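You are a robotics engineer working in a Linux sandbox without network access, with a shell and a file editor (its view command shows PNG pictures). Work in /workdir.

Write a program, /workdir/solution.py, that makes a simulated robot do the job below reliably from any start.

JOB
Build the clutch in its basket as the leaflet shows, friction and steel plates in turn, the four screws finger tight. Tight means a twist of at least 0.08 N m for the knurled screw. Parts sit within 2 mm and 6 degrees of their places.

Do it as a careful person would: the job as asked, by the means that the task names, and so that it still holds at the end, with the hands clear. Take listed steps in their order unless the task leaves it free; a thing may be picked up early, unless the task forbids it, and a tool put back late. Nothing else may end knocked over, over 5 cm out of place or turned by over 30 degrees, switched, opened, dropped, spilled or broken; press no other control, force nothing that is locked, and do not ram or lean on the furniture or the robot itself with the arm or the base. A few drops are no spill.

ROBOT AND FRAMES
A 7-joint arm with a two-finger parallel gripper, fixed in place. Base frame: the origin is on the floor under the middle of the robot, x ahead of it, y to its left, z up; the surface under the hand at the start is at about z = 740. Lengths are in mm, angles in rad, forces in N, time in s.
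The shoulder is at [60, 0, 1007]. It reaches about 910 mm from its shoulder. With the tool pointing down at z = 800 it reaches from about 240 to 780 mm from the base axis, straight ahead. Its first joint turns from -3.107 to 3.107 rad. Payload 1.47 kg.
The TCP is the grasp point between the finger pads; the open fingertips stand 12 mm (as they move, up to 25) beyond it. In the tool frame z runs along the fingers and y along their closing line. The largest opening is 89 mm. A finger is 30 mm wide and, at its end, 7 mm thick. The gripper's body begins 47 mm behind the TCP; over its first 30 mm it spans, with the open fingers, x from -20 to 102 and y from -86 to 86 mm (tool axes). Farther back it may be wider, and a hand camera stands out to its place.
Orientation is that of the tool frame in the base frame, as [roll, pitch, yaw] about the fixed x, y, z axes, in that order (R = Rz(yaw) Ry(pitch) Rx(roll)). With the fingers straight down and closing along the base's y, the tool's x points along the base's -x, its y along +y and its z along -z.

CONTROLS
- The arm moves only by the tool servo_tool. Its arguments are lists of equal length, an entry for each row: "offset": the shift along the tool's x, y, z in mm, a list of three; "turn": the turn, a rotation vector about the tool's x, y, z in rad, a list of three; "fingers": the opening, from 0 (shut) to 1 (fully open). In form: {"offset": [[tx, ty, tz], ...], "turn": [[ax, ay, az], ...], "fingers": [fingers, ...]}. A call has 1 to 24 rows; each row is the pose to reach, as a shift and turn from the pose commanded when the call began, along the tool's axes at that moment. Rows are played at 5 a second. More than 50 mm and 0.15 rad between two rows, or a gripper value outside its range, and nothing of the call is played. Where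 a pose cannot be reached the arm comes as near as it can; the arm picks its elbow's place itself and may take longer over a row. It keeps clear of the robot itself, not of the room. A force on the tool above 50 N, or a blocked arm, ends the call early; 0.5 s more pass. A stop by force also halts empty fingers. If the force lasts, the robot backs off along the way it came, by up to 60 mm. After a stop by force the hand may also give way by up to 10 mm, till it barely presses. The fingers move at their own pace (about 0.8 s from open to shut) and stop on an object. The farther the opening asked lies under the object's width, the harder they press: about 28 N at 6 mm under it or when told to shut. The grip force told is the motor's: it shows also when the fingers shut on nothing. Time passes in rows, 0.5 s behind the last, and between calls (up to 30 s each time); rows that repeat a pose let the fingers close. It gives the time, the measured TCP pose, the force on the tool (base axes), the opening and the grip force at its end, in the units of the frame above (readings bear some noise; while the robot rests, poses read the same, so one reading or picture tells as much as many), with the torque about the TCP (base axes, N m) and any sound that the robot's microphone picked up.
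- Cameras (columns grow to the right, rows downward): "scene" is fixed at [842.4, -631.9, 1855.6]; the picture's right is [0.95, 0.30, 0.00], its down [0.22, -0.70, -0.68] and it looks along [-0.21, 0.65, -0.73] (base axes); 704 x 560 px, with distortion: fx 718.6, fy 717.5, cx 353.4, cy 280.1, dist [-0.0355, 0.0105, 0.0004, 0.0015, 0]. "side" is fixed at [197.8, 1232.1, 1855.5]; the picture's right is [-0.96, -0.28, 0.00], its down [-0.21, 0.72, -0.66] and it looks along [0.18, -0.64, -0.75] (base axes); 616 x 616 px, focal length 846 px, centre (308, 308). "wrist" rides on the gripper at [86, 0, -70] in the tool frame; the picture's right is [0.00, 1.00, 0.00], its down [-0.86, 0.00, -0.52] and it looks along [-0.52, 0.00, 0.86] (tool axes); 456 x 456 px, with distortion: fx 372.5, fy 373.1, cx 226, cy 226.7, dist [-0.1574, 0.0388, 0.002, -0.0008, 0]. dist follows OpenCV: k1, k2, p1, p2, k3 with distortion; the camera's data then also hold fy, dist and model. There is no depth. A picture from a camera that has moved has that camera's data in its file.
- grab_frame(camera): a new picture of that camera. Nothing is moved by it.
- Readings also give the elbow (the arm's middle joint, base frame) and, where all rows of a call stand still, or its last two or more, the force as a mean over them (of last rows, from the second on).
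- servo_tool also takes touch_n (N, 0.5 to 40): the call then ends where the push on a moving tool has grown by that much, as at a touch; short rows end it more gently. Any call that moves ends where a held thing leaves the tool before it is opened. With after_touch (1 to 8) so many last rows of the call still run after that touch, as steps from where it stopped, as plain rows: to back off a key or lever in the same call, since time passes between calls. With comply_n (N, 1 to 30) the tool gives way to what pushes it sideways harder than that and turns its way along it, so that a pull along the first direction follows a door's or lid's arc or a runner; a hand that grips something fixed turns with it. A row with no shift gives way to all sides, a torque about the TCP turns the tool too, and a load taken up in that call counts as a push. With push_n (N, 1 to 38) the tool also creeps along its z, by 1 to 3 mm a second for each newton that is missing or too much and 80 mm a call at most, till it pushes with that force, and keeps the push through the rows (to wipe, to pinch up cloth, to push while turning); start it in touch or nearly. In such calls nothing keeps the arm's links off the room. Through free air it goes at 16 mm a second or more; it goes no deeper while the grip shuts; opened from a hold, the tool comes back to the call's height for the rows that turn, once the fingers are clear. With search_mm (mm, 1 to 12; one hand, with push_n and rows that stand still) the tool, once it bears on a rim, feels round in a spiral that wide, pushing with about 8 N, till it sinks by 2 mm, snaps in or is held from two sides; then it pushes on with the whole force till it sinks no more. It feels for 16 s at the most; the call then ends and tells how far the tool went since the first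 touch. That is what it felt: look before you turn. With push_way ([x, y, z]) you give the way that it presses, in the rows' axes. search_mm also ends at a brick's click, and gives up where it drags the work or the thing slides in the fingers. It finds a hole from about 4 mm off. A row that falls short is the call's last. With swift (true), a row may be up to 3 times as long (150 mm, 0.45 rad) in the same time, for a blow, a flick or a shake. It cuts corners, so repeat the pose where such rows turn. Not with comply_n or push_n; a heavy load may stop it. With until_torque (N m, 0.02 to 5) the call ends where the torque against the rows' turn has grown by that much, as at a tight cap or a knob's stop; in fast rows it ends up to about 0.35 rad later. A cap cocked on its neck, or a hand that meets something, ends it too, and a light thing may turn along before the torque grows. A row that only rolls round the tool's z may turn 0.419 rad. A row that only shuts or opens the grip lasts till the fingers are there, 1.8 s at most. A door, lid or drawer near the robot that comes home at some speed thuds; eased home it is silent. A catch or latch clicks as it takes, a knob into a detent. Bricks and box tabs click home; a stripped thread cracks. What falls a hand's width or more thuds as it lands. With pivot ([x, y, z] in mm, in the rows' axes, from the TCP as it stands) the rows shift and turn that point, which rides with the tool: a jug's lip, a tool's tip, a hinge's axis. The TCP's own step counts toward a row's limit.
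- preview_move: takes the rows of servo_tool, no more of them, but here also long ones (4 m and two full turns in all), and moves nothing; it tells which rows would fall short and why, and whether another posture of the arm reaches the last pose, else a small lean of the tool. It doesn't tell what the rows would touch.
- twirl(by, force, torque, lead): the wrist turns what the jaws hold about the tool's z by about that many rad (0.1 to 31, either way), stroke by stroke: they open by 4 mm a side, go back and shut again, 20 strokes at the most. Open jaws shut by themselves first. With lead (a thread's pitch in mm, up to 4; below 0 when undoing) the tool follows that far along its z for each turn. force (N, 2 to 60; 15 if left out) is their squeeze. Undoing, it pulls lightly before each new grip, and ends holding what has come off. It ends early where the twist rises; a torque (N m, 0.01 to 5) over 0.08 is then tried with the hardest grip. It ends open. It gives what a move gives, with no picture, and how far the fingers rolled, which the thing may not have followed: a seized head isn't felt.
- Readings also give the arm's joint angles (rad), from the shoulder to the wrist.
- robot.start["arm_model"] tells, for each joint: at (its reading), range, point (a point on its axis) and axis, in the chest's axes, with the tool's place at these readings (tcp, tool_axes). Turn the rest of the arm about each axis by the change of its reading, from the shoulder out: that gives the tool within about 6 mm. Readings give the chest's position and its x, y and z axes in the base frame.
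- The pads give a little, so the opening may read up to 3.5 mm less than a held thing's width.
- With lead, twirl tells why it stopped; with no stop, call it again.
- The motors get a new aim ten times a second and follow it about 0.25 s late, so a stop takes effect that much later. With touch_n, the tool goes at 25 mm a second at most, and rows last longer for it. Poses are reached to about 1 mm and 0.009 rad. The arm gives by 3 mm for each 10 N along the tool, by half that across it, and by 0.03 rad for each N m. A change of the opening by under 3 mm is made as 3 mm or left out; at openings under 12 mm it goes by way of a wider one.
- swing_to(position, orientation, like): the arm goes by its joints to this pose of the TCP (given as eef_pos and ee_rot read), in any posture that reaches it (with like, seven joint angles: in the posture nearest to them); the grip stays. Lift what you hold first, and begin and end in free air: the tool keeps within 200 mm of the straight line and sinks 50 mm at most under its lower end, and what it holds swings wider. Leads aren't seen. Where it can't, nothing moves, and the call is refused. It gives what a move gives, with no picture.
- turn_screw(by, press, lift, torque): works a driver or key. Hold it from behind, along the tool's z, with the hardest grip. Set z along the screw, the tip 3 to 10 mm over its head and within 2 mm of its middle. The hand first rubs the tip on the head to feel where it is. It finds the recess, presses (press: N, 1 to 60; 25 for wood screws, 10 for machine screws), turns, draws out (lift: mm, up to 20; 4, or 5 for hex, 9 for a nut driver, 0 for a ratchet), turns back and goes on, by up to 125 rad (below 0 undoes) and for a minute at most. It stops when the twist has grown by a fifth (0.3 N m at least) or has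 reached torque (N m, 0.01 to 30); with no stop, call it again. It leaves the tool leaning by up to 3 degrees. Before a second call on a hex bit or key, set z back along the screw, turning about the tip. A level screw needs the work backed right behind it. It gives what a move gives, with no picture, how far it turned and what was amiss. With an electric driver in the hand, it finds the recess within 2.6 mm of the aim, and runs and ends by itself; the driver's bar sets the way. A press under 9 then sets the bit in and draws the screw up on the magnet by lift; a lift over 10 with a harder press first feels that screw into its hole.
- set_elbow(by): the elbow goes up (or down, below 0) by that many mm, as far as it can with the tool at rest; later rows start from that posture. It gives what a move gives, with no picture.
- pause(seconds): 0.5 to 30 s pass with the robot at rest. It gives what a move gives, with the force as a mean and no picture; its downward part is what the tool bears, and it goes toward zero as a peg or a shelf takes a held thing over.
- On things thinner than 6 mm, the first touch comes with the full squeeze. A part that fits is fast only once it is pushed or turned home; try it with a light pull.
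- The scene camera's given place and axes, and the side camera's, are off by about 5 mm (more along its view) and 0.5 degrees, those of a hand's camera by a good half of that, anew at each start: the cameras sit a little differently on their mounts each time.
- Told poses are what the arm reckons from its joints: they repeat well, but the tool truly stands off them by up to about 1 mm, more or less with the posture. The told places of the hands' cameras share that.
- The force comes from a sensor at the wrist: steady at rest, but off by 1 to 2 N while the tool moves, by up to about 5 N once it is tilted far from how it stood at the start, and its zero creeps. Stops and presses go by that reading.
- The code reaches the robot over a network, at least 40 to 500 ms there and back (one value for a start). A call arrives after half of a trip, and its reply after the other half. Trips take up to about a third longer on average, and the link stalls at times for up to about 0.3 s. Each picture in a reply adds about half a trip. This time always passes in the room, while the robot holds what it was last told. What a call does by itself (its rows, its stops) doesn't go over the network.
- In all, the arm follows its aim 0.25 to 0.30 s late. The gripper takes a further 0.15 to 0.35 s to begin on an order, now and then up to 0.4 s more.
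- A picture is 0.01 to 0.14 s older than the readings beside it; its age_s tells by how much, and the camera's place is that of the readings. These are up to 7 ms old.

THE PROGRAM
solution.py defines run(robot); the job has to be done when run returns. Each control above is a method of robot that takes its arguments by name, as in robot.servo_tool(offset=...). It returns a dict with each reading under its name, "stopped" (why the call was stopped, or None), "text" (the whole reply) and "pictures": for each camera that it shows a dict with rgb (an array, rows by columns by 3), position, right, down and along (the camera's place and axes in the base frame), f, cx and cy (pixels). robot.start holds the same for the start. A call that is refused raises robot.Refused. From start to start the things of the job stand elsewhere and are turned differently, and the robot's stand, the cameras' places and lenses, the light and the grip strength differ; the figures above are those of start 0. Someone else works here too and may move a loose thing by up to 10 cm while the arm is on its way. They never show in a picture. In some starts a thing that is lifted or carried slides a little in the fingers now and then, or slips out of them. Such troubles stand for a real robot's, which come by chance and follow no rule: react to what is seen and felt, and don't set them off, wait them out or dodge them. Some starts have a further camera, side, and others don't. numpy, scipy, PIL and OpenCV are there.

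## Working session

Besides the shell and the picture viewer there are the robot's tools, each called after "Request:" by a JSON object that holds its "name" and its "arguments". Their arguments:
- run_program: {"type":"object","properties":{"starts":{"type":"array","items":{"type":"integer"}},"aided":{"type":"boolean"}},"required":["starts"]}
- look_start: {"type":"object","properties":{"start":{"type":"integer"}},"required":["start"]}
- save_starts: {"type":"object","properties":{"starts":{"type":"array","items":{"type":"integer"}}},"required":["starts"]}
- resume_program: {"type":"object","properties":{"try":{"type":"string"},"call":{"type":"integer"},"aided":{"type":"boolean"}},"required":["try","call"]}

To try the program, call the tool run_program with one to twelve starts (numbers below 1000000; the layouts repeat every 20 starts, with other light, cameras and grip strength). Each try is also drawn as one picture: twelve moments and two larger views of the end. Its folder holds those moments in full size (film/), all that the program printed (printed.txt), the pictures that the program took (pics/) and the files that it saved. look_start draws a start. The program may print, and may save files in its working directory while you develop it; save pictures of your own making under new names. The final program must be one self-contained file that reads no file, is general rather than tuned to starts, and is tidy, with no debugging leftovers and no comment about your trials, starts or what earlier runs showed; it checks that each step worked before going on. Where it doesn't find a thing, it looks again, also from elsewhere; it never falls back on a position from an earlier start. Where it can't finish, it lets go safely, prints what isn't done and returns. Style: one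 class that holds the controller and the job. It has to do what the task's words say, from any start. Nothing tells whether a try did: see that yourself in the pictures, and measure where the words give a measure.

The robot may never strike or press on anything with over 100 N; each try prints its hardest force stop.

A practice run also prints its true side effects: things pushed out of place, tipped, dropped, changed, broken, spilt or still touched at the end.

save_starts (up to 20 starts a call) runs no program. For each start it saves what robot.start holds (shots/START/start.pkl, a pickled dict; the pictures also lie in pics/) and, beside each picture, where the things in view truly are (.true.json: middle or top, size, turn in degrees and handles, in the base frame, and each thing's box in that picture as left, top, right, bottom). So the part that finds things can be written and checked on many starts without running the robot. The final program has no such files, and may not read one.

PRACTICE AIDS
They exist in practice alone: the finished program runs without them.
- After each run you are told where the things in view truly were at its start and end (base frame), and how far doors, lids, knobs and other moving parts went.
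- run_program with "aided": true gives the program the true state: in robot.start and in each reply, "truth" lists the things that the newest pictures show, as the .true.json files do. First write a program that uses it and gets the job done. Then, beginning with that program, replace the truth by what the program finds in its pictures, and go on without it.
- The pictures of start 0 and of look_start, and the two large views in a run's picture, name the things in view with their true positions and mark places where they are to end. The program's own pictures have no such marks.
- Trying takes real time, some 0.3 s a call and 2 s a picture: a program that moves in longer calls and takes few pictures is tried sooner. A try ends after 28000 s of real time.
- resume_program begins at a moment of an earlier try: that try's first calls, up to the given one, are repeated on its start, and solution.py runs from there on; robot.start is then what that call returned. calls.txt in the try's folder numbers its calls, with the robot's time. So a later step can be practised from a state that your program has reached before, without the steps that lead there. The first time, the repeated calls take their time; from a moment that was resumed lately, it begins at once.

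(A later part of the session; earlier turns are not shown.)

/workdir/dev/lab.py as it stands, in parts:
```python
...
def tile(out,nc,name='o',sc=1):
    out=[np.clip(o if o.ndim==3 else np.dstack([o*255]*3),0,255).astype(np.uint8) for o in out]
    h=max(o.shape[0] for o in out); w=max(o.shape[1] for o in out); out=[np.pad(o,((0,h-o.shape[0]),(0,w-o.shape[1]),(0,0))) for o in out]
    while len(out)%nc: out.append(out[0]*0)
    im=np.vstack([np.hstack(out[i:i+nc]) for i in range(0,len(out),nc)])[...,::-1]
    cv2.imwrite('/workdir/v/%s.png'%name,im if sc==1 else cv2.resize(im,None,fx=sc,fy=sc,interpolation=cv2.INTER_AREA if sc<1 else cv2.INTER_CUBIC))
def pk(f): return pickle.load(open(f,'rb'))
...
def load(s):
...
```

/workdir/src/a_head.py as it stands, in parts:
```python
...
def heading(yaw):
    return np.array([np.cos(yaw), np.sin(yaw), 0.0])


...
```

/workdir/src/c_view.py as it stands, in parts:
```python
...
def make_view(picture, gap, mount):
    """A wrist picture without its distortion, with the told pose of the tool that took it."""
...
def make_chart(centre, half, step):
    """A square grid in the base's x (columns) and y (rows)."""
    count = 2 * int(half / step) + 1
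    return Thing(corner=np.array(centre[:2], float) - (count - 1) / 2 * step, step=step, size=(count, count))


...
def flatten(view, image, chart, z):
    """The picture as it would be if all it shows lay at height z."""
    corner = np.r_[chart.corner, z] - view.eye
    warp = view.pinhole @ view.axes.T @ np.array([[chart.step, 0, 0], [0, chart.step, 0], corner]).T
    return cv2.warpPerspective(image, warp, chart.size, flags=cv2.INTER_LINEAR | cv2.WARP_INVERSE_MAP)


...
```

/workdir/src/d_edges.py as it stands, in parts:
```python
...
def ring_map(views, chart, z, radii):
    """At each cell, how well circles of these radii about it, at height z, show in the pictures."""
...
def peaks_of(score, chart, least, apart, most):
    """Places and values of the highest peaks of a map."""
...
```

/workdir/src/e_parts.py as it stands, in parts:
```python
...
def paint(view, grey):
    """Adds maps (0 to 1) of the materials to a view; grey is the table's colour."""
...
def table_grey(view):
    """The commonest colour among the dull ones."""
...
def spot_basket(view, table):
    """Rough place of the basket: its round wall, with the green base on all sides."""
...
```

```bash
cd /workdir; cat src/c_view.py src/d_edges.py
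```

```text
def hand_boxes(gap):
    """The gripper as boxes (x, y and z ranges) in the tool frame, the finger plates first."""
    g, tip = gap / 2, tip_length(gap)
    half = [(-15, 15, g, g + 7, tip - 42, tip),
            (-8, 8, g + 7, g + 12.5, tip - 42, tip - 13),
            (-13, 13, g, g + 19, tip - 55, tip - 37),
            (-13, 13, 0, g + 34, tip - 72, tip - 49),
            (-20, 20, 0, g + 42, -90, -50),
            (-38, 38, 0, 52, -150, -95),
            (20, 108, 0, 16, -104, -62),
            (-58, -20, 0, 24, -124, -83)]
    return np.array([box for x0, x1, y0, y1, z0, z1 in half
                     for box in ((x0, x1, y0, y1, z0, z1), (x0, x1, -y1, -y0, z0, z1))], float)


# ---------------------------------------------------------------- pictures

def make_view(picture, gap, mount):
    """A wrist picture without its distortion, with the told pose of the tool that took it."""
    focal, middle = picture["f"], (SIDE - 1) / 2
    lens = np.array([[focal, 0, picture["cx"]], [0, picture.get("fy", focal), picture["cy"]], [0, 0, 1]])
    pinhole = np.array([[focal, 0, middle], [0, focal, middle], [0, 0, 1]])
    u, v = cv2.initUndistortRectifyMap(lens, np.array(picture.get("dist", [0.0] * 5), float), None,
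                                       pinhole, (SIDE, SIDE), cv2.CV_32FC1)
    raw = np.asarray(picture["rgb"], np.float32)
    rgb = cv2.remap(raw, u, v, cv2.INTER_CUBIC, borderMode=cv2.BORDER_REPLICATE).clip(0, 255)
    left, _, right = np.linalg.svd(np.column_stack([picture["right"], picture["down"], picture["along"]]))
    tool = left @ right @ CAMERA_AXES.T
    view = Thing(rgb=rgb, tone=np.sqrt(blur(rgb, 0.6) + 10), pinhole=pinhole, tool=tool, gap=gap,
                 place=np.array(picture["position"], float) - tool @ CAMERA_AT)
    set_mount(view, mount)
    hand = np.zeros((SIDE, SIDE), np.uint8)
    for box in hand_boxes(gap)[:8]:
        corners = np.stack(np.meshgrid(box[:2], box[2:4], box[4:]), -1).reshape(-1, 3)
        outline = cv2.convexHull(project(view, view.place + corners @ tool.T).round().astype(np.int32))
        cv2.fillConvexPoly(hand, outline, 1)
    inside = (u > 1) & (v > 1) & (u < raw.shape[1] - 2) & (v < raw.shape[0] - 2)
    view.seen = (inside & (grow(hand, 2) == 0)).astype(np.float32)
    view.field = edge_field(view.tone) * view.seen[..., None]
    return view


def set_mount(view, mount):
    """Places the camera by its measured shift (mm) and turn (mrad) on the gripper."""
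    view.eye = view.place + view.tool @ (CAMERA_AT + mount[:3])
    view.axes = view.tool @ turned(mount[3:] / 1000) @ CAMERA_AXES


def blur(image, sigma):
    return cv2.GaussianBlur(image, (0, 0), sigma)


def disc(radius):
    span = np.arange(-int(radius), int(radius) + 1)
    return (np.hypot(span[:, None], span) <= radius + 0.01).astype(np.uint8)


def grow(image, radius):
    return cv2.dilate(image, disc(radius))


def shrink(image, radius):
    return cv2.erode(image, disc(radius))


def ramp(value, low, high):
    return np.clip((value - low) / (high - low), 0, 1)


def project(view, points):
    local = (np.asarray(points, float) - view.eye) @ view.axes
    return local[..., :2] / np.maximum(local[..., 2:], 5.0) * view.pinhole[0, 0] + view.pinhole[:2, 2]


def rays(view, pixels):
    flat = (np.asarray(pixels, float) - view.pinhole[:2, 2]) / view.pinhole[0, 0]
    return unit(flat @ view.axes[:, :2].T + view.axes[:, 2])


def sample(image, pixels):
    flat = np.asarray(pixels, np.float32).reshape(-1, 2)
    padded = np.resize(flat, (-(-len(flat) // 256), 256, 2))
    values = cv2.remap(image, padded, None, cv2.INTER_LINEAR).reshape(-1, *image.shape[2:])
    return values[:len(flat)].reshape(np.shape(pixels)[:-1] + image.shape[2:])


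def make_chart(centre, half, step):
    """A square grid in the base's x (columns) and y (rows)."""
    count = 2 * int(half / step) + 1
    return Thing(corner=np.array(centre[:2], float) - (count - 1) / 2 * step, step=step, size=(count, count))


def chart_points(chart):
    return chart.corner + chart.step * np.stack(np.meshgrid(*map(np.arange, chart.size)), -1)


def chart_cells(chart, points):
    return (np.asarray(points)[..., :2] - chart.corner) / chart.step


def flatten(view, image, chart, z):
    """The picture as it would be if all it shows lay at height z."""
    corner = np.r_[chart.corner, z] - view.eye
    warp = view.pinhole @ view.axes.T @ np.array([[chart.step, 0, 0], [0, chart.step, 0], corner]).T
    return cv2.warpPerspective(image, warp, chart.size, flags=cv2.INTER_LINEAR | cv2.WARP_INVERSE_MAP)


def mosaic(views, name, chart, z):
    """Mean over the views of one of their maps, laid on the level z; 0 where nothing is seen."""
    total = sum(flatten(v, getattr(v, name) * v.seen, chart, z) for v in views)
    return total / np.maximum(sum(flatten(v, v.seen, chart, z) for v in views), 0.5)


# ---------------------------------------------------------------- outlines
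# An outline is an array of edge points with their directions: x, y, z, dx, dy, dz.

def arc(radius, z, count=48, middle=0.0, span=2 * np.pi):
    a = middle + ((np.arange(count) + 0.5) / count - 0.5) * span
    return np.column_stack([radius * np.cos(a), radius * np.sin(a), z + 0 * a, -np.sin(a), np.cos(a), 0 * a])


def segment(start, end, count):
    start, end = np.array(start, float), np.array(end, float)
    share = (np.arange(count)[:, None] + 0.5) / count
    return np.hstack([start + share * (end - start), np.tile(unit(end - start), (count, 1))])


def rectangle(half_x, half_y, z, spacing):
    corners = [(half_x, half_y, z), (-half_x, half_y, z), (-half_x, -half_y, z), (half_x, -half_y, z)]
    return np.vstack([segment(a, b, int(np.ceil(np.linalg.norm(np.subtract(a, b)) / spacing)))
                      for a, b in zip(corners, corners[1:] + corners[:1])])


def moved(outline, shift=(0, 0, 0), yaw=0.0):
    turn = about_z(yaw).T
    return np.hstack([outline[:, :3] @ turn + shift, outline[:, 3:] @ turn])


def around(outline, count, first=0.0):
    return np.vstack([moved(outline, yaw=first + 2 * np.pi * k / count) for k in range(count)])


def toothed(root, tip, width, z, count):
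    """A rim of radius root with teeth that reach to radius tip, the first along x."""
    pitch = 2 * np.pi / count
    flanks = [segment((np.sqrt(root ** 2 - y * y), y, z), (np.sqrt(tip ** 2 - y * y), y, z), 2)
              for y in (width / 2, -width / 2)]
    between = arc(root, z, 4, pitch / 2, pitch - (width + 2) / root)
    return around(np.vstack([arc(tip, z, 3, 0, (width - 1) / tip), between] + flanks), count)


def edge_field(tone):
    """Doubled edge directions, of length near 1 on clear edges and near 0 on plain faces."""
    gx, gy = cv2.Sobel(tone, -1, 1, 0, scale=0.125), cv2.Sobel(tone, -1, 0, 1, scale=0.125)
    field = np.dstack([(gx * gx - gy * gy).sum(2), (2 * gx * gy).sum(2)])
    return field / (np.linalg.norm(field, axis=2, keepdims=True) + 0.06)


def in_picture(view, outline):
    """Pixels and image normals of an outline."""
    pixels = project(view, outline[..., :3])
    along = unit(project(view, outline[..., :3] + 0.1 * outline[..., 3:]) - pixels)
    return pixels, along[..., ::-1] * [1, -1]


def agreement(view, outline, shift=0.0):
    """For each point, how well the picture has an edge of the right direction there (-1 to 1)."""
    pixels, normal = in_picture(view, outline)
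    doubled = np.stack([normal[..., 0] ** 2 - normal[..., 1] ** 2, 2 * normal[..., 0] * normal[..., 1]], -1)
    return (sample(view.field, pixels + shift) * doubled).sum(-1)


def match(views, outline):
    """Mean agreement of the outline's visible points."""
    seen = sum(sample(v.seen, project(v, outline[..., :3])).sum(-1) for v in views)
    return sum(agreement(v, outline).sum(-1) for v in views) / np.maximum(seen, 0.6 * outline.shape[-2])


def best_shift(view, outline, pixels):
    span = np.arange(-pixels, pixels + 1)
    shifts = np.stack(np.meshgrid(span, span), -1).reshape(-1, 1, 2)
    return shifts[agreement(view, outline, shifts).sum(1).argmax(), 0]


def edge_hits(view, outline, within, shift=0.0):
    """The strongest edge across each outline point: its pixel, normal and weight."""
    pixels, normal = in_picture(view, outline)
    pixels, steps = pixels + shift, np.arange(-within - 1, within + 1.01, 0.5)
    line = pixels[:, None] + steps[:, None] * normal[:, None]
    profile = sum(sample(view.tone, line + side * normal[:, None, ::-1] * [1, -1]) for side in (-1, 0, 1)) / 3
    slope, steps = np.linalg.norm(profile[:, 2:] - profile[:, :-2], axis=2), steps[1:-1]
    peaks = (slope[:, 1:-1] > slope[:, :-2]) & (slope[:, 1:-1] >= slope[:, 2:])
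    merit = peaks * slope[:, 1:-1] * np.exp(-0.5 * (steps[1:-1] / within) ** 2)
    best, rows = merit.argmax(1) + 1, np.arange(len(pixels))
    before, top, after = (slope[rows, best + k] for k in (-1, 0, 1))
    offset = steps[best] + 0.25 * (before - after) / np.minimum(before - 2 * top + after, -1e-6)
    good = (merit.max(1) > 0.25) & (sample(view.seen, pixels) > 0.99)
    return pixels + (good * offset)[:, None] * normal, normal, np.sqrt(good * np.minimum(top, 1.5))


def edge_misses(views, outline, hits):
    return np.concatenate([((project(v, outline[:, :3]) - pixels) * normal).sum(1) * weight
                           for v, (pixels, normal, weight) in zip(views, hits)])


def fit_outline(views, outline, pose, firm_z=0.3, stages=(4, 2.5, 1.5)):
    """Refines x, y, z and yaw of an outline; firm_z ties its height to the one given."""
    first = np.array(pose, float)
    pose, tie = first.copy(), np.array([0.02, 0.02, firm_z, 0.5])
    for within in stages:
        hits = [edge_hits(v, moved(outline, pose[:3], pose[3]), within) for v in views]
        pose = least_squares(lambda p: np.r_[edge_misses(views, moved(outline, p[:3], p[3]), hits),
                                             (p - first) * tie],
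                             pose, loss="soft_l1", f_scale=0.25, x_scale=[1, 1, 1, 0.02], max_nfev=8).x
    return pose


def best_yaw(views, outline, place, period, step=rad(1.5)):
    yaws = np.arange(0, period, step)
    return yaws[match(views, np.array([moved(outline, place, yaw) for yaw in yaws])).argmax()]


def ring_map(views, chart, z, radii):
    """At each cell, how well circles of these radii about it, at height z, show in the pictures."""
    field, count = 0.0, 0.0
    for view in views:
        seen = shrink(flatten(view, view.seen, chart, z), 1)
        field = field + edge_field(flatten(view, view.tone, chart, z)) * seen[..., None]
        count = count + seen
    field = field / np.maximum(count, 0.7)[..., None]
    span = np.arange(-int(max(radii) / chart.step) - 2, int(max(radii) / chart.step) + 3)
    distance, angle = np.hypot(span, span[:, None]), np.arctan2(span[:, None], span)
    weight = sum(ramp(abs(distance - r / chart.step), 1, 0) for r in radii)
    kernels = (weight * np.cos(2 * angle) / weight.sum(), weight * np.sin(2 * angle) / weight.sum())
    return sum(cv2.filter2D(field[..., k].copy(), -1, kernels[k], borderType=cv2.BORDER_CONSTANT)
               for k in (0, 1))


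def band_mean(image, chart, inner, outer):
    """Mean of a map over the ring between two radii about each cell."""
    span = np.arange(-int(outer / chart.step), int(outer / chart.step) + 1) * chart.step
    distance = np.hypot(span, span[:, None])
    kernel = ((distance >= inner) & (distance <= outer)).astype(np.float32)
    return cv2.filter2D(image, -1, kernel / kernel.sum(), borderType=cv2.BORDER_CONSTANT)


def peaks_of(score, chart, least, apart, most):
    """Places and values of the highest peaks of a map."""
    score, found = score.copy(), []
    while len(found) < most and score.max() > least:
        row, column = np.unravel_index(score.argmax(), score.shape)
        found.append((chart.corner + chart.step * np.array([column, row]), float(score[row, column])))
        cv2.circle(score, (int(column), int(row)), int(apart / chart.step), -1.0, -1)
    return found
```

```bash
cd /workdir; cat src/e_parts.py; cat dev/lab.py dev/ctl.py dev/e2.py
```

```text
# ---------------------------------------------------------------- the parts' shapes, z from their foot

RIVETS = np.vstack([around(moved(arc(3.75, 45, 16), (42, 0, 0)), 6, rad(30)), arc(4.1, 64.9, 16)])
WALL = around(np.vstack([arc(r, 76.5, 6, rad(22.5), rad(30)) for r in (58.4, 62.2)]
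                        + [segment((58, y, 76.5), (62, y, 76.5), 2) for y in (6.9, -6.9)]), 8)
BASE = np.vstack([rectangle(75, 75, 10, 8), around(moved(arc(6.2, 15, 8), (63, 63, 0)), 4)])
POST_TOPS = around(moved(np.vstack([arc(4.8, 42, 12), arc(3.1, 42, 8)]), (27, 0, 0)), 4, rad(45))
CUPS = around(moved(arc(8.9, 20, 16), (27, 0, 0)), 4, rad(45))

FLAT = {
    "washer": Thing(outline=np.vstack([arc(18.9, 3, 32), arc(11.1, 3, 24)]), fold=0, radius=19, height=3,
                    rings=(3, (11.1, 18.9)), foot=17, count=1),
    "bearing": Thing(outline=np.vstack([arc(11.9, 5, 28), arc(5.65, 5, 16)]), fold=0, radius=12, height=5,
                     rings=(5, (5.65, 11.9)), foot=27, count=1),
    "hub": Thing(outline=np.vstack([arc(56.1, 4), arc(38.9, 24.5), toothed(43.1, 45.6, 14, 24.5, 12) @ np.eye(6),
                                    POST_TOPS]), fold=4, radius=56.5, height=42,
                 rings=(4, (56.1,)), foot=0, count=1),
    "friction plate": Thing(outline=np.vstack([arc(46.1, 3, 64), toothed(57.3, 62.5, 12.4, 3, 8)]), fold=8,
                            radius=62.5, height=3, rings=(3, (46.1, 57.3)), foot=16, count=4),
    "steel plate": Thing(outline=np.vstack([arc(56.5, 2, 64), toothed(46.3, 43.6, 8.6, 2, 12)]), fold=12,
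                         radius=56.5, height=2, rings=(2, (45.5, 56.5)), foot=16, count=3),
    "pressure plate": Thing(outline=np.vstack([arc(56.3, 20), CUPS, arc(11.7, 30, 16), arc(6.4, 30, 12)]), fold=4,
                            radius=56.5, height=30, rings=(20, (56.3,)), foot=6, count=1),
}


def paint(view, grey):
    """Adds maps (0 to 1) of the materials to a view; grey is the table's colour."""
    logs = np.log(blur(view.rgb, 0.7) + 6) - np.log(grey + 6).astype(np.float32)
    red, blue, view.light = logs[..., 0] - logs[..., 1], logs[..., 2] - logs[..., 1], logs.mean(2)
    view.red_, view.blue_ = red, blue
    view.plain = ramp(np.hypot(red, blue), 0.2, 0.1)
    view.green = ramp(red, -0.12, -0.25)
    view.red = ramp(red, 0.55, 0.8) * ramp(blue, -0.4, -0.25)


def table_grey(view):
    """The commonest colour among the dull ones."""
    rgb = view.rgb[view.seen > 0]
    dull = rgb[(np.ptp(rgb, axis=1) < 0.27 * rgb.max(1)) & (rgb.max(1) > 40)]
    counts, edges = np.histogram(dull.mean(1), np.arange(30, 230, 10))
    level = edges[np.convolve(counts, [1, 2, 1], "same").argmax()] + 5
    return np.median(dull[abs(dull.mean(1) - level) < 15], axis=0)


def spot_basket(view, table):
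    """Rough place of the basket: its round wall, with the green base on all sides."""
    chart = make_chart(view.eye + view.axes[:, 2] * (view.eye[2] - table), 450, 1.5)
    green, sides = mosaic([view], "green", chart, table + 10), []
    span = np.arange(-60, 61) * chart.step
    distance, angle = np.hypot(span, span[:, None]), np.arctan2(span[:, None], span)
    for side in np.arange(4) * np.pi / 2:
        kernel = ((distance > 68) & (distance < 90) & (abs(wrap(angle - side)) < 1.05)).astype(np.float32)
        sides.append(cv2.filter2D(green, -1, kernel / kernel.sum()))
    based = ramp(np.sort(sides, axis=0)[1], 0.03, 0.15) * ramp(band_mean(green, chart, 0, 40), 0.3, 0.1)
    found = peaks_of(ring_map([view], chart, table + 76.5, (58.4, 62.2)) * based, chart, 0.2, 50, 1)
    return np.r_[found[0][0], table] if found else None


def calibrate(views, place):
    """Fits the basket's pose and the camera's mount together; returns both and the match."""
    rim = moved(np.vstack([arc(58.4, 76.5), arc(62.2, 76.5), arc(4.1, 64.9, 16)]), place)
    shifts = [best_shift(v, rim, 20) for v in views]
    whole = np.vstack([RIVETS, WALL, BASE])
    yaws = np.arange(0, np.pi, rad(1.5))
    turns = np.array([moved(whole, place, yaw) for yaw in yaws])
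    yaw = yaws[sum(agreement(v, turns, s).sum(1) for v, s in zip(views, shifts)).argmax()]
    first = np.r_[place, yaw, np.zeros(6)]
    state, tie = first.copy(), np.r_[0, 0, 0.05, 0, [0.2] * 3, [0.1] * 3]
    for outline, pixels, within in ((whole, 20, 3), (whole, 3, 2), (RIVETS, 0, 2), (RIVETS, 0, 1.5)):
        placed = moved(outline, state[:3], state[3])
        hits = [edge_hits(v, placed, within, best_shift(v, placed, pixels)) for v in views]

        def misses(s):
            for view in views:
                set_mount(view, s[4:])
            return np.r_[edge_misses(views, moved(outline, s[:3], s[3]), hits), (s - first) * tie]

        state = least_squares(misses, state, loss="soft_l1", f_scale=0.4, x_scale="jac", max_nfev=20).x
        misses(state)
    return state[:4], state[4:], match(views, moved(RIVETS, state[:3], state[3]))

import glob,pickle,time,sys,os
exec(''.join(open(f).read() for f in sorted(glob.glob('/workdir/src/*.py'))))
np.set_printoptions(precision=2,suppress=True,linewidth=170)
E0=np.array([0.4,1.95,1.21,-0.53,0.06,8.98])
def tile(out,nc,name='o',sc=1):
    out=[np.clip(o if o.ndim==3 else np.dstack([o*255]*3),0,255).astype(np.uint8) for o in out]
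    h=max(o.shape[0] for o in out); w=max(o.shape[1] for o in out); out=[np.pad(o,((0,h-o.shape[0]),(0,w-o.shape[1]),(0,0))) for o in out]
    while len(out)%nc: out.append(out[0]*0)
    im=np.vstack([np.hstack(out[i:i+nc]) for i in range(0,len(out),nc)])[...,::-1]
    cv2.imwrite('/workdir/v/%s.png'%name,im if sc==1 else cv2.resize(im,None,fx=sc,fy=sc,interpolation=cv2.INTER_AREA if sc<1 else cv2.INTER_CUBIC))
def pk(f): return pickle.load(open(f,'rb'))
def crop(v,X,mm=60,px=180,im=None,pts=None,cols=None):
    im=v.rgb if im is None else im; u=project(v,X); s=px/(mm*v.pinhole[0,0]/((X-v.eye)@v.axes[:,2]))
    M=np.array([[s,0,px/2-s*u[0]],[0,s,px/2-s*u[1]]]); o=cv2.warpAffine(im.astype(np.float32),M,(px,px),flags=cv2.INTER_CUBIC)
    o=np.clip(o if o.ndim==3 else np.dstack([o*255]*3),0,255).astype(np.uint8).copy()
    if pts is not None:
        for q in project(v,pts)@M[:,:2].T+M[:,2]: cv2.circle(o,(int(q[0]*8),int(q[1]*8)),5,(0,255,0),-1,cv2.LINE_AA,3)
    return o
def label(o,t): cv2.putText(o,t,(2,11),0,.4,(255,255,255),1,cv2.LINE_AA); return o
def pfit(views,mod,x,ks=(3,2,2,1.5,1.5),quiet=False):
    names=list(x); v=np.array([x[k] for k in names],float); v0=v.copy()
    for k in ks:
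        hits=[edge_hits(c,mod(Thing(**dict(zip(names,v)))),k) for c in views]
        res=lambda v:np.r_[edge_misses(views,mod(Thing(**dict(zip(names,v)))),hits),(v-v0)*.03]
        v=least_squares(res,v,loss='cauchy',f_scale=.4,max_nfev=8).x
    x=dict(zip(names,v)); r=res(v)
    if not quiet: print({k:round(float(a),2) for k,a in x.items()},'med',np.median(np.abs(r[r!=0])).round(2))
    return Thing(**x)
def old(f): P=pk('/workdir/runs/'+f+'.pkl'); return make_view(P,P.get('gap',88.8),E0)
def load(s):
    D=Thing(**pk(sorted(glob.glob(f'/workdir/runs/02*_start{s}/all.pkl'))[-1])); D.v={k:make_view(P,P['gap'],np.zeros(6)) for k,P in D.pics.items()}
    D.grey=table_grey(D.v['over'])
    for v in D.v.values(): paint(v,D.grey)
    D.place=spot_basket(D.v['over'],740); D.basket,D.mount,D.q=calibrate([D.v[k] for k in D.v if k.startswith('cal')],D.place)
    for v in D.v.values(): set_mount(v,D.mount)
    D.grid=[D.v[k] for k in D.v if k.startswith('grid')]; D.table=D.basket[2]
    return D
import pickle,time
np.set_printoptions(precision=2,suppress=True,linewidth=170)
class Ctl:
    def __init__(self, robot):
        self.robot = robot; self.arm=arm_from(robot.start) if "arm_model" in robot.start else arm_from(START0); self.bias=np.zeros(3); self.note(robot.start); self.opening=self.gap/FULL_GAP; self.log=[]
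    def note(self, reply):
        self.reply = reply
        self.told = np.array(reply['eef_pos'], float)
        self.p = self.told + self.bias
        self.axes = Rotation.from_euler('xyz', reply['ee_rot']).as_matrix()
        self.gap = reply['finger_gap']; self.joints=np.array(reply['joint angles'],float)
        return reply
    def say(s,tag):
        o=s.reply; print(tag,'p',s.p.round(1),'yt',np.degrees(yaw_and_tilt(s.axes)).round(1),'F',o['wrist_force'],'T',o['ft_torque'],'gap',o['finger_gap'],o['grasp_force'],(o['stopped'] or '')[:200],[l[:200] for l in o['text'].split('\n') if l.split(':')[0] not in ('clock','eef_pos','ee_rot','wrist_force','ft_torque','finger_gap','grasp_force','joint angles','elbow','chest position','chest axes','mean force') and not l.startswith(('joints allow','stop'))])
    def play(self, poses, **options):
        while poses:
            count=24 if len(poses)<=24 and all(np.linalg.norm(turn_between(self.axes,a))<2.6 for _,a in poses) else 16
            rows, poses = poses[:count], poses[count:]
            self.note(self.robot.servo_tool(offset=[(self.axes.T@(p-self.p)).tolist() for p,_ in rows],
                turn=[turn_between(self.axes,a).tolist() for _,a in rows], fingers=[float(self.opening)]*len(rows), **options))
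            self.log.append((self.p,self.axes,self.joints))
            if self.reply['stopped']: return False
        return True
    def line(self,p,axes=None,step=40,settle=1,**options):
        axes=self.axes if axes is None else axes; p=np.array(p,float); w=turn_between(self.axes,axes)
        n=int(max(1,np.ceil(np.linalg.norm(p-self.p)/step),np.ceil(np.linalg.norm(w)/.12)))
        return self.play([(self.p+(p-self.p)*f,self.axes@turned(w*f)) for f in np.arange(1,n+1)/n]+[(p,axes)]*settle,**options)
    def polar(self,p,yaw,tilt): return np.array([bearing(p),reach(p),p[2],wrap(yaw-bearing(p)),tilt])
    def travel(self,p,yaw,tilt,safe=920,settle=1):
        a=self.polar(self.p,*yaw_and_tilt(self.axes)); b=self.polar(p,yaw,tilt)
        if abs(a[3])>2.6 and a[3]*self.joints[6]>0: a[3]-=np.sign(a[3])*2*np.pi
        a1,b1=a.copy(),b.copy(); a1[2]=max(a[2],safe); b1[2]=max(b[2],safe); way=[a,a1]
        if abs(a[3]-b[3])>.35:
            for w in (a1,b1):
                w=w.copy(); w[1]=min(w[1],660); w[4]=np.clip(w[4],-.2,.55); way.append(w)
        way+=[b1,b]; poses=[]
        for u,v in zip(way,way[1:]):
            d=v-u; n=int(np.ceil(max(np.linalg.norm([d[0]*max(u[1],v[1]),d[1],d[2]])/42,np.hypot(d[0]+d[3],d[4])/.125)-1e-3))
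            for f in np.arange(1,n+1)/max(n,1):
                w=u+d*f; poses.append((SHOULDER*[1,1,0]+w[1]*heading(w[0])+w[2]*UP,tool_axes(w[0]+w[3],w[4])))
        ok=self.play(poses+[(np.array(p,float),tool_axes(yaw,tilt))]*settle)
        if np.linalg.norm(self.p-p)>3: print('SHORT',np.round(p),self.p,self.joints)
        return ok
    def grip(s,gap,n=1):
        s.opening=float(np.clip(gap/FULL_GAP,0,1)); return s.note(s.robot.servo_tool(offset=[[0,0,0]]*n,turn=[[0,0,0]]*n,fingers=[s.opening]*n))
    def still(s,n=2,**kw):
        return s.note(s.robot.servo_tool(offset=[[0,0,0]]*n,turn=[[0,0,0]]*n,fingers=[s.opening]*n,**kw))
    def pic(s,name,cam='wrist'):
        o=s.robot.grab_frame(camera=cam); P=o['pictures'][cam]
        pickle.dump(dict(P,truth=o.get('truth'),p=s.p,R=s.axes,gap=s.gap,q=s.joints),open(name+'.pkl','wb')); return o
    def swing(s,p,yaw,tilt):
        R=tool_axes(yaw,tilt); q=posture(s.arm,np.array(p,float),R)
        if q is None: print('NOIK',np.round(p),np.degrees([yaw,tilt])); return False
        t=s.reply['clock']
        s.note(s.robot.swing_to(position=(np.array(p)-s.bias).tolist(),orientation=Rotation.from_matrix(R).as_euler('xyz').tolist(),like=q.tolist()))
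        if s.verbose: print('swing %.1fs'%(s.reply['clock']-t),'err',s.p-p,np.degrees(turn_between(R,s.axes)),'dq',s.joints-q,'q',q,s.reply['stopped'])
        return True
    verbose=False
    def hop(s,p,yaw,tilt,safe=920):
        p=np.array(p,float)
        if s.p[2]<safe-5: s.line([s.p[0],s.p[1],safe],settle=0)
        ok=s.swing([p[0],p[1],max(p[2],safe)],yaw,tilt)
        if ok and p[2]<safe: s.line(p,tool_axes(yaw,tilt))
        return ok
START0={'arm_model': {'at': [1.43955, 0.06004, 0.01117, 1.60064, -0.00052, 1.48126, -1.69122], 'range': [[-3.05433, 3.05433], [-2.02458, 2.05949], [-3.05433, 3.05433], [-0.05236, 3.15905], [-3.05433, 3.05433], [-1.65806, 3.10669], [-3.05433, 3.05433]], 'point': [[60.0, 0.0, 0.0], [60.0, 0.0, 0.0], [62.3, 17.4, 292.5], [68.6, 69.4, 289.3], [110.3, 415.0, 335.8], [110.3, 415.0, 335.8], [119.4, 490.4, 238.7]], 'axis': [[0.0, 0.0, 1.0], [-0.9914, 0.1308, 0.0], [0.0078, 0.0594, 0.9982], [-0.9928, 0.1197, 0.0007], [0.1192, 0.9888, -0.0898], [-0.9928, 0.1197, 0.0002], [-0.0003, -0.0003, -1.0]], 'slides': [False, False, False, False, False, False, False], 'tcp': [119.3, 490.4, 88.9], 'tool_axes': [[-1.0, -0.0005, 0.0003], [-0.0005, 1.0, -0.0003], [-0.0003, -0.0003, -1.0]]}, 'chest position': [-0.1, -0.1, 1007.0]}
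def held(x0,z0,gap): return np.array([x0,0,tip_length(gap)+z0])
def at(b,X,yaw,tilt,h,dz=0,**kw):
    R=tool_axes(rad(yaw),rad(tilt)); return b.line(np.array(X,float)+dz*UP-R@h,R,**kw)
def hov(b,X,yaw,tilt,h,dz):
    R=tool_axes(rad(yaw),rad(tilt)); return b.hop(np.array(X,float)+dz*UP-R@h,rad(yaw),rad(tilt),safe=900)
def tru(b,name):
    o=b.pic(name); print('   ',name,[(t['name'][:1],t['centre'],t['yaw'],t['tilt']) for t in o['truth'] if t['name'] in('knurled screw','clutch spring') and np.linalg.norm(np.array(t['centre'])-b.p)<110])
def run(robot):
    b=Ctl(robot); T={}; t0=time.time(); pics={}
    def add(o):
        for t in o.get('truth') or []:
            for k in list(T):
                if k[0]==t['name'] and np.linalg.norm(np.array(k[1])-t['centre'])<6: del T[k]
            T[(t['name'],tuple(t['centre']))]=t
    def pic(name):
        o=robot.grab_frame(camera='wrist'); add(o); pics[name]=dict(o['pictures']['wrist'],gap=b.gap,told=b.told); return pics[name]
    add(robot.start)
    def above(name,X,z,yaw,tilt=rad(31.2)):
        if b.swing(np.array([X[0],X[1],z])-tool_axes(yaw,tilt)@CAMERA_AT,yaw,tilt): return pic(name)
    P=robot.start['pictures']['scene']; c=np.array(P['position']); a=np.array(P['along']); h=c+a*(740-c[2])/a[2]
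    above('over',h+40*heading(bearing(h)),1290,bearing(h))
    g=lambda n:[np.array(k[1]) for k in T if k[0]==n]
    w=g('thrust washer')[0]; A=rad(90 if w[0]<200 else 45); d=heading(A); l=heading(A+np.pi/2); B=w-8*d-127*l
    def hover(name,X,rel,up=125,tilt=0):
        for t in (tilt,tilt+.25,tilt+.5,tilt+.75):
            for r in (rel,rel*.6,rel*.3):
                yaw=bearing(X)+rad(r); p=X-tool_axes(yaw,t)[:,2]*up; p[2]=max(p[2],872)
                if posture(b.arm,p,tool_axes(yaw,t)) is not None: b.swing(p,yaw,t); return pic(name)
    Bc=np.array([B[0],B[1],790])
    for i,(rel,up,t) in enumerate([(0,120,.6),(-100,100,0),(0,130,0),(100,100,0)]): hover('cal%d'%i,Bc,rel,up,t)
    k=0; cand=[]
    for dep,lats in ((-150,(360,180,0,-180,-360)),(50,(-360,-180,0,180,360))):
        for la in lats:
            X=B+dep*d+la*l; P=above('grid%d'%k,X,1100,A); k+=1
            if P is None: continue
            im=P['rgb'].astype(float)+5; m=((im[...,0]-im[...,2])/(im[...,0]+im[...,2])>.5)&(im[...,1]/im[...,0]>.58)
            n,_,st,ce=cv2.connectedComponentsWithStats(m.astype(np.uint8))
            for s,u in zip(st[1:],ce[1:]):
                if 90<s[4]<400 and max(s[2:4])<24:
                    r=np.array(P['along'])+(u[0]-P['cx'])/P['f']*np.array(P['right'])+(u[1]-P['cy'])/P['f']*np.array(P['down']); X=np.array(P['position'])+r*(752-P['position'][2])/r[2]
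                    if np.linalg.norm(X-B)>130 and np.linalg.norm(X-w)>40 and reach(X)<680 and (X-B)@d<100: cand.append((np.linalg.norm(u-226),X))
    b.grip(40)
    for _,X in sorted(cand,key=lambda c:c[0])[:3]:
        hover('probe',X,0); p=b.p.copy(); b.line(p-45*UP); pic('probe'); b.line(p)
        if g('knurled screw'): break
    done=[]; sg=1
    small=('clutch spring','knurled screw','push pin')
    while True:
        todo=[k for k in T if k[0] in small and not any(np.linalg.norm(np.array(k[1])-x)<8 for _,x in done)]
        if not todo: break
        k=min(todo,key=lambda k:np.linalg.norm(np.array(k[1])-b.p)); X=np.array(k[1]); done.append((k[0],X))
        for j,(rel,t) in enumerate([(-110*sg,0),(0,0),(110*sg,0)]): hover('part%d_%d'%(len(done)-1,j),X,rel,125,t)
        sg=-sg
    b.grip(70); big=[]
    for k in sorted([k for k in T if k[0] not in small and 'rack' not in k[0]],key=lambda k:bearing(k[1])):
        X=np.array(k[1]); big.append((k[0],X)); hover('big%d_0'%(len(big)-1),X,0,135,0)
        if 'plate' not in k[0] or 'press' in k[0]: hover('big%d_1'%(len(big)-1),X,70,135,0)
    pickle.dump(dict(T=list(T.values()),B=B,A=A,small=done,big=big,pics=pics,start={k:v for k,v in robot.start.items() if k!='pictures'}),open('all.pkl','wb'))
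    print(len(done),[sum(k[0]==n for k in T) for n in('clutch spring','knurled screw')],b.reply['clock'],time.time()-t0)
```

```bash
cd /workdir; cat > dev/t2.py <<'EOF'
exec(open('/workdir/dev/lab.py').read())
out=[]
for s in (20,21,22,23):
    D=Thing(**pk(f'runs/020_start{s}/all.pkl')); P=D.pics['over']; v=make_view(P,P['gap'],np.zeros(6)); g=table_grey(v); paint(v,g); print(s,g,D.B,list(D.pics)[:30],len(D.pics))
    chart = make_chart(v.eye + v.axes[:, 2] * (v.eye[2] - 740), 450, 1.5)
    r=ring_map([v], chart, 740 + 76.5, (58.4, 62.2)); print(peaks_of(r,chart,.1,50,4), spot_basket(v,740))
    out+=[v.rgb,v.green]
tile(out,4,sc=.8)
EOF
python3 dev/t2.py
```

```text
20 [111.78 116.13 120.18] [587.15 361.54 758.  ] ['over', 'cal0', 'cal1', 'cal2', 'cal3', 'grid0', 'grid1', 'grid2', 'grid3', 'grid4', 'grid6', 'grid7', 'grid8', 'grid9', 'part0_0', 'part0_1', 'part0_2', 'part1_0', 'part1_1', 'part1_2', 'part2_0', 'part2_1', 'part2_2', 'part3_0', 'part3_1', 'part3_2', 'part4_0', 'part4_1', 'part4_2', 'big0_0'] 44
[(array([590.16, 362.56]), 0.6981448531150818), (array([794.16, 236.56]), 0.511431097984314), (array([680.16, 124.06]), 0.39305010437965393), (array([501.66, 229.06]), 0.3010483682155609)] None
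21 [107.46 102.22  99.09] [551.15 255.54 758.  ] ['over', 'cal0', 'cal1', 'cal2', 'cal3', 'grid0', 'grid1', 'grid2', 'grid3', 'grid4', 'grid5', 'grid6', 'grid7', 'grid8', 'grid9', 'probe', 'part0_0', 'part0_1', 'part0_2', 'part1_0', 'part1_1', 'part1_2', 'part2_0', 'part2_1', 'part2_2', 'part3_0', 'part3_1', 'part3_2', 'part4_0', 'part4_1'] 46
[(array([552.03, 253.49]), 0.5895208120346069), (array([273.03, 290.99]), 0.38047727942466736), (array([697.53, 113.99]), 0.33633220195770264), (array([283.53, 482.99]), 0.3244127035140991)] None
22 [115.18 101.99  98.34] [481.15 326.54 758.  ] ['over', 'cal0', 'cal1', 'cal2', 'cal3', 'grid0', 'grid1', 'grid2', 'grid3', 'grid4', 'grid5', 'grid6', 'grid7', 'grid8', 'grid9', 'probe', 'part0_0', 'part0_1', 'part0_2', 'part1_0', 'part1_1', 'part1_2', 'part2_0', 'part2_1', 'part2_2', 'part3_0', 'part3_1', 'part3_2', 'part4_0', 'part4_1'] 46
[(array([475.71, 326.13]), 0.6888641119003296), (array([624.21, 141.63]), 0.4794047474861145), (array([297.21, 476.13]), 0.32785260677337646), (array([510.21,  41.13]), 0.3204050660133362)] None
23 [116.39 110.06 111.31] [587.15 362.54 758.  ] ['over', 'cal0', 'cal1', 'cal2', 'cal3', 'grid0', 'grid1', 'grid2', 'grid3', 'grid4', 'grid6', 'grid7', 'grid8', 'grid9', 'part0_0', 'part0_1', 'part0_2', 'part1_0', 'part1_1', 'part1_2', 'part2_0', 'part2_1', 'part2_2', 'part3_0', 'part3_1', 'part3_2', 'part4_0', 'part4_1', 'part4_2', 'big0_0'] 44
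[(array([591.59, 361.63]), 0.6825479865074158), (array([752.09, 177.13]), 0.5141094923019409), (array([335.09, 189.13]), 0.32128167152404785), (array([728.09, 582.13]), 0.29209423065185547)] None
```

View /workdir/v/o.png

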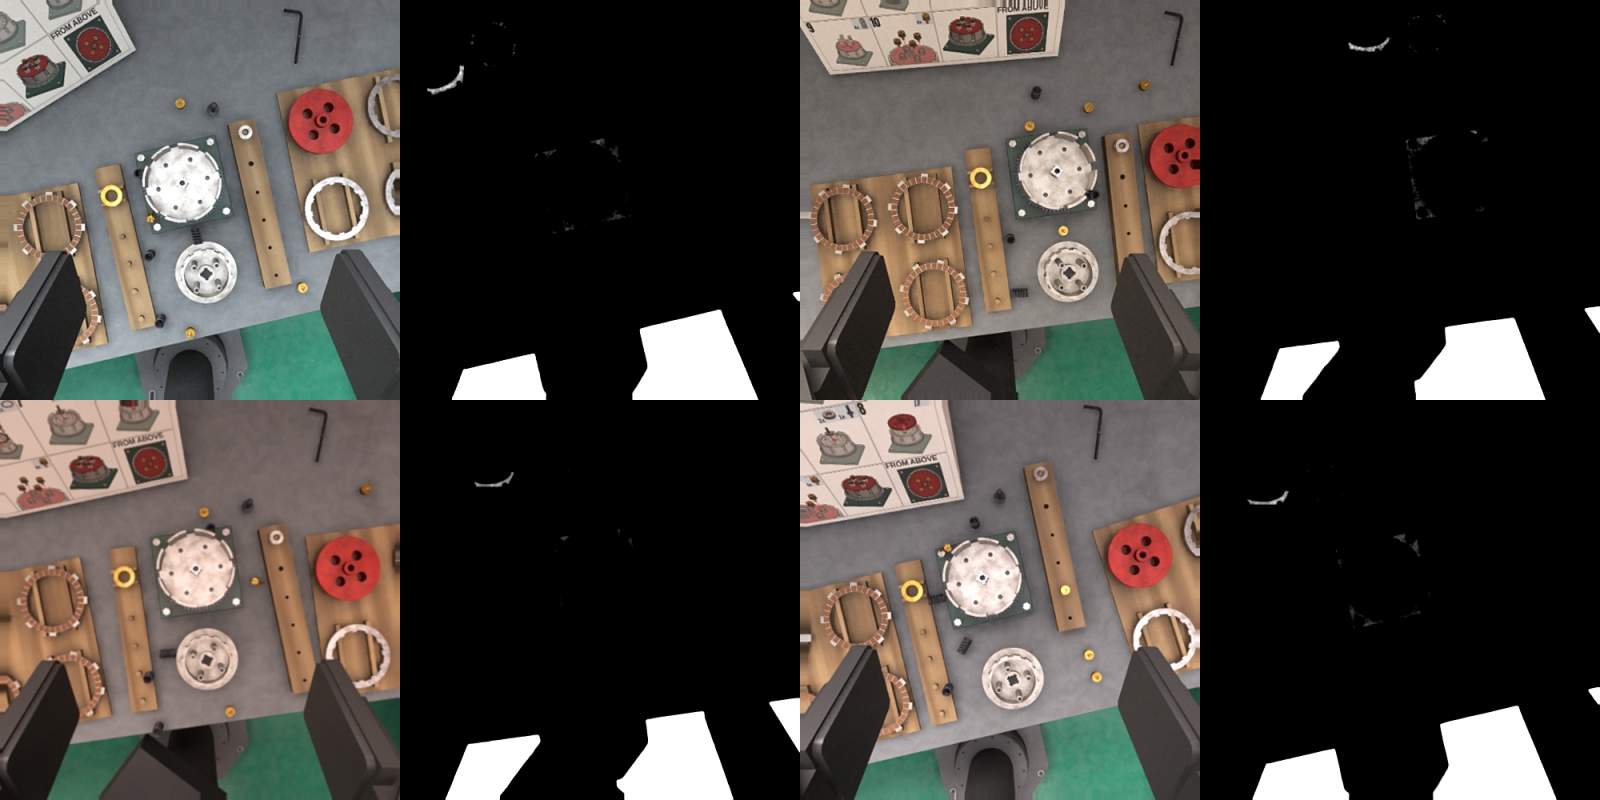

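```bash
cd /workdir; cat > dev/t2.py <<'EOF'
exec(open('/workdir/dev/lab.py').read())
def spot_basket(view, table):
    chart = make_chart(view.eye + view.axes[:, 2] * (view.eye[2] - table), 450, 1.5)
    return np.r_[peaks_of(ring_map([view], chart, table + 76.5, (58.4, 62.2)), chart, 0.2, 50, 1)[0][0],table]
out=[]
for s in (20,21,22,23):
    t=time.time(); D=load(s); print(s,D.basket,np.degrees(D.basket[3]),D.mount,D.q,time.time()-t)
    ch=make_chart(D.basket[:2]-40*heading(D.A)[:2],520,1.3)
    tot=sum(flatten(v,v.rgb*v.seen[...,None],ch,D.table+8) for v in D.grid)/np.maximum(sum(flatten(v,v.seen,ch,D.table+8) for v in D.grid),.5)[...,None]
    out.append(tot[::-1])
    print([(t['name'],t['centre'],t['yaw'],t['tilt']) for t in D.T if 'plate' not in t['name']])
tile(out,2)
EOF
python3 dev/t2.py
```

```text
20 [587.84 360.09 738.25   0.78] 44.60838663804764 [-5.59 -1.7   5.47 -7.12 -2.47  5.82] 0.9735809889091971 3.1719937324523926
[('thrust washer', [503.0, 457.0, 758.0], -45.0, 0), ('clutch hub', [473.0, 243.0, 761.0], -142.0, 0), ('push pin', [726.0, 386.0, 763.0], -107.0, 0), ('thrust bearing', [719.0, 317.0, 769.0], -45.0, 0), ('clutch spring', [449.0, 345.0, 755.0], 54.0, 0), ('clutch spring', [562.0, 434.0, 765.0], 96.0, 0), ('clutch spring', [520.0, 292.0, 751.0], 139.0, 81), ('clutch spring', [360.0, 268.0, 755.0], 86.0, 0)]
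21 [551.03 254.21 740.19   0.78] 44.81865480960592 [ 1.63 -1.07 -2.49  4.84 -2.72 -0.26] 0.9742572769379517 3.1865742206573486
[('thrust washer', [467.0, 351.0, 758.0], -45.0, 0), ('clutch hub', [428.0, 120.0, 761.0], -54.0, 0), ('push pin', [554.0, -113.0, 763.0], -59.0, 0), ('thrust bearing', [662.0, 188.0, 769.0], -46.0, 0), ('clutch spring', [412.0, 243.0, 755.0], 151.0, 0), ('clutch spring', [345.0, 168.0, 749.0], 39.0, 90), ('clutch spring', [564.0, 175.0, 765.0], -99.0, 0), ('clutch spring', [650.0, 366.0, 755.0], 142.0, 0)]
22 [480.44 324.58 739.66   0.79] 45.54928056312236 [ 0.39  2.89  2.12 -1.66  2.61 -4.94] 0.975848886160352 2.336679458618164
[('thrust washer', [397.0, 422.0, 758.0], -45.0, 0), ('clutch hub', [366.0, 215.0, 761.0], -33.0, 0), ('push pin', [629.0, 322.0, 763.0], -41.0, 0), ('thrust bearing', [611.0, 248.0, 769.0], -41.0, 0), ('clutch spring', [216.0, 211.0, 755.0], -159.0, 0), ('clutch spring', [332.0, 279.0, 748.0], 41.0, 90), ('clutch spring', [554.0, 349.0, 765.0], -117.0, 0), ('clutch spring', [281.0, 280.0, 763.0], -74.0, 0)]
23 [587.4  361.44 739.66   0.77] 44.38992752820144 [-4.35 -1.05  1.78  0.13 -3.86  3.85] 0.9736622708405068 2.123666763305664
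[('thrust washer', [503.0, 458.0, 758.0], -45.0, 0), ('clutch hub', [463.0, 222.0, 761.0], -171.0, 0), ('push pin', [726.0, 415.0, 763.0], 92.0, 0), ('thrust bearing', [794.0, 373.0, 769.0], -46.0, 0), ('clutch spring', [468.0, 328.0, 749.0], -87.0, 90), ('clutch spring', [664.0, 429.0, 755.0], -159.0, 0), ('clutch spring', [390.0, 312.0, 763.0], -12.0, 0), ('clutch spring', [512.0, 415.0, 753.0], -150.0, 71)]
```

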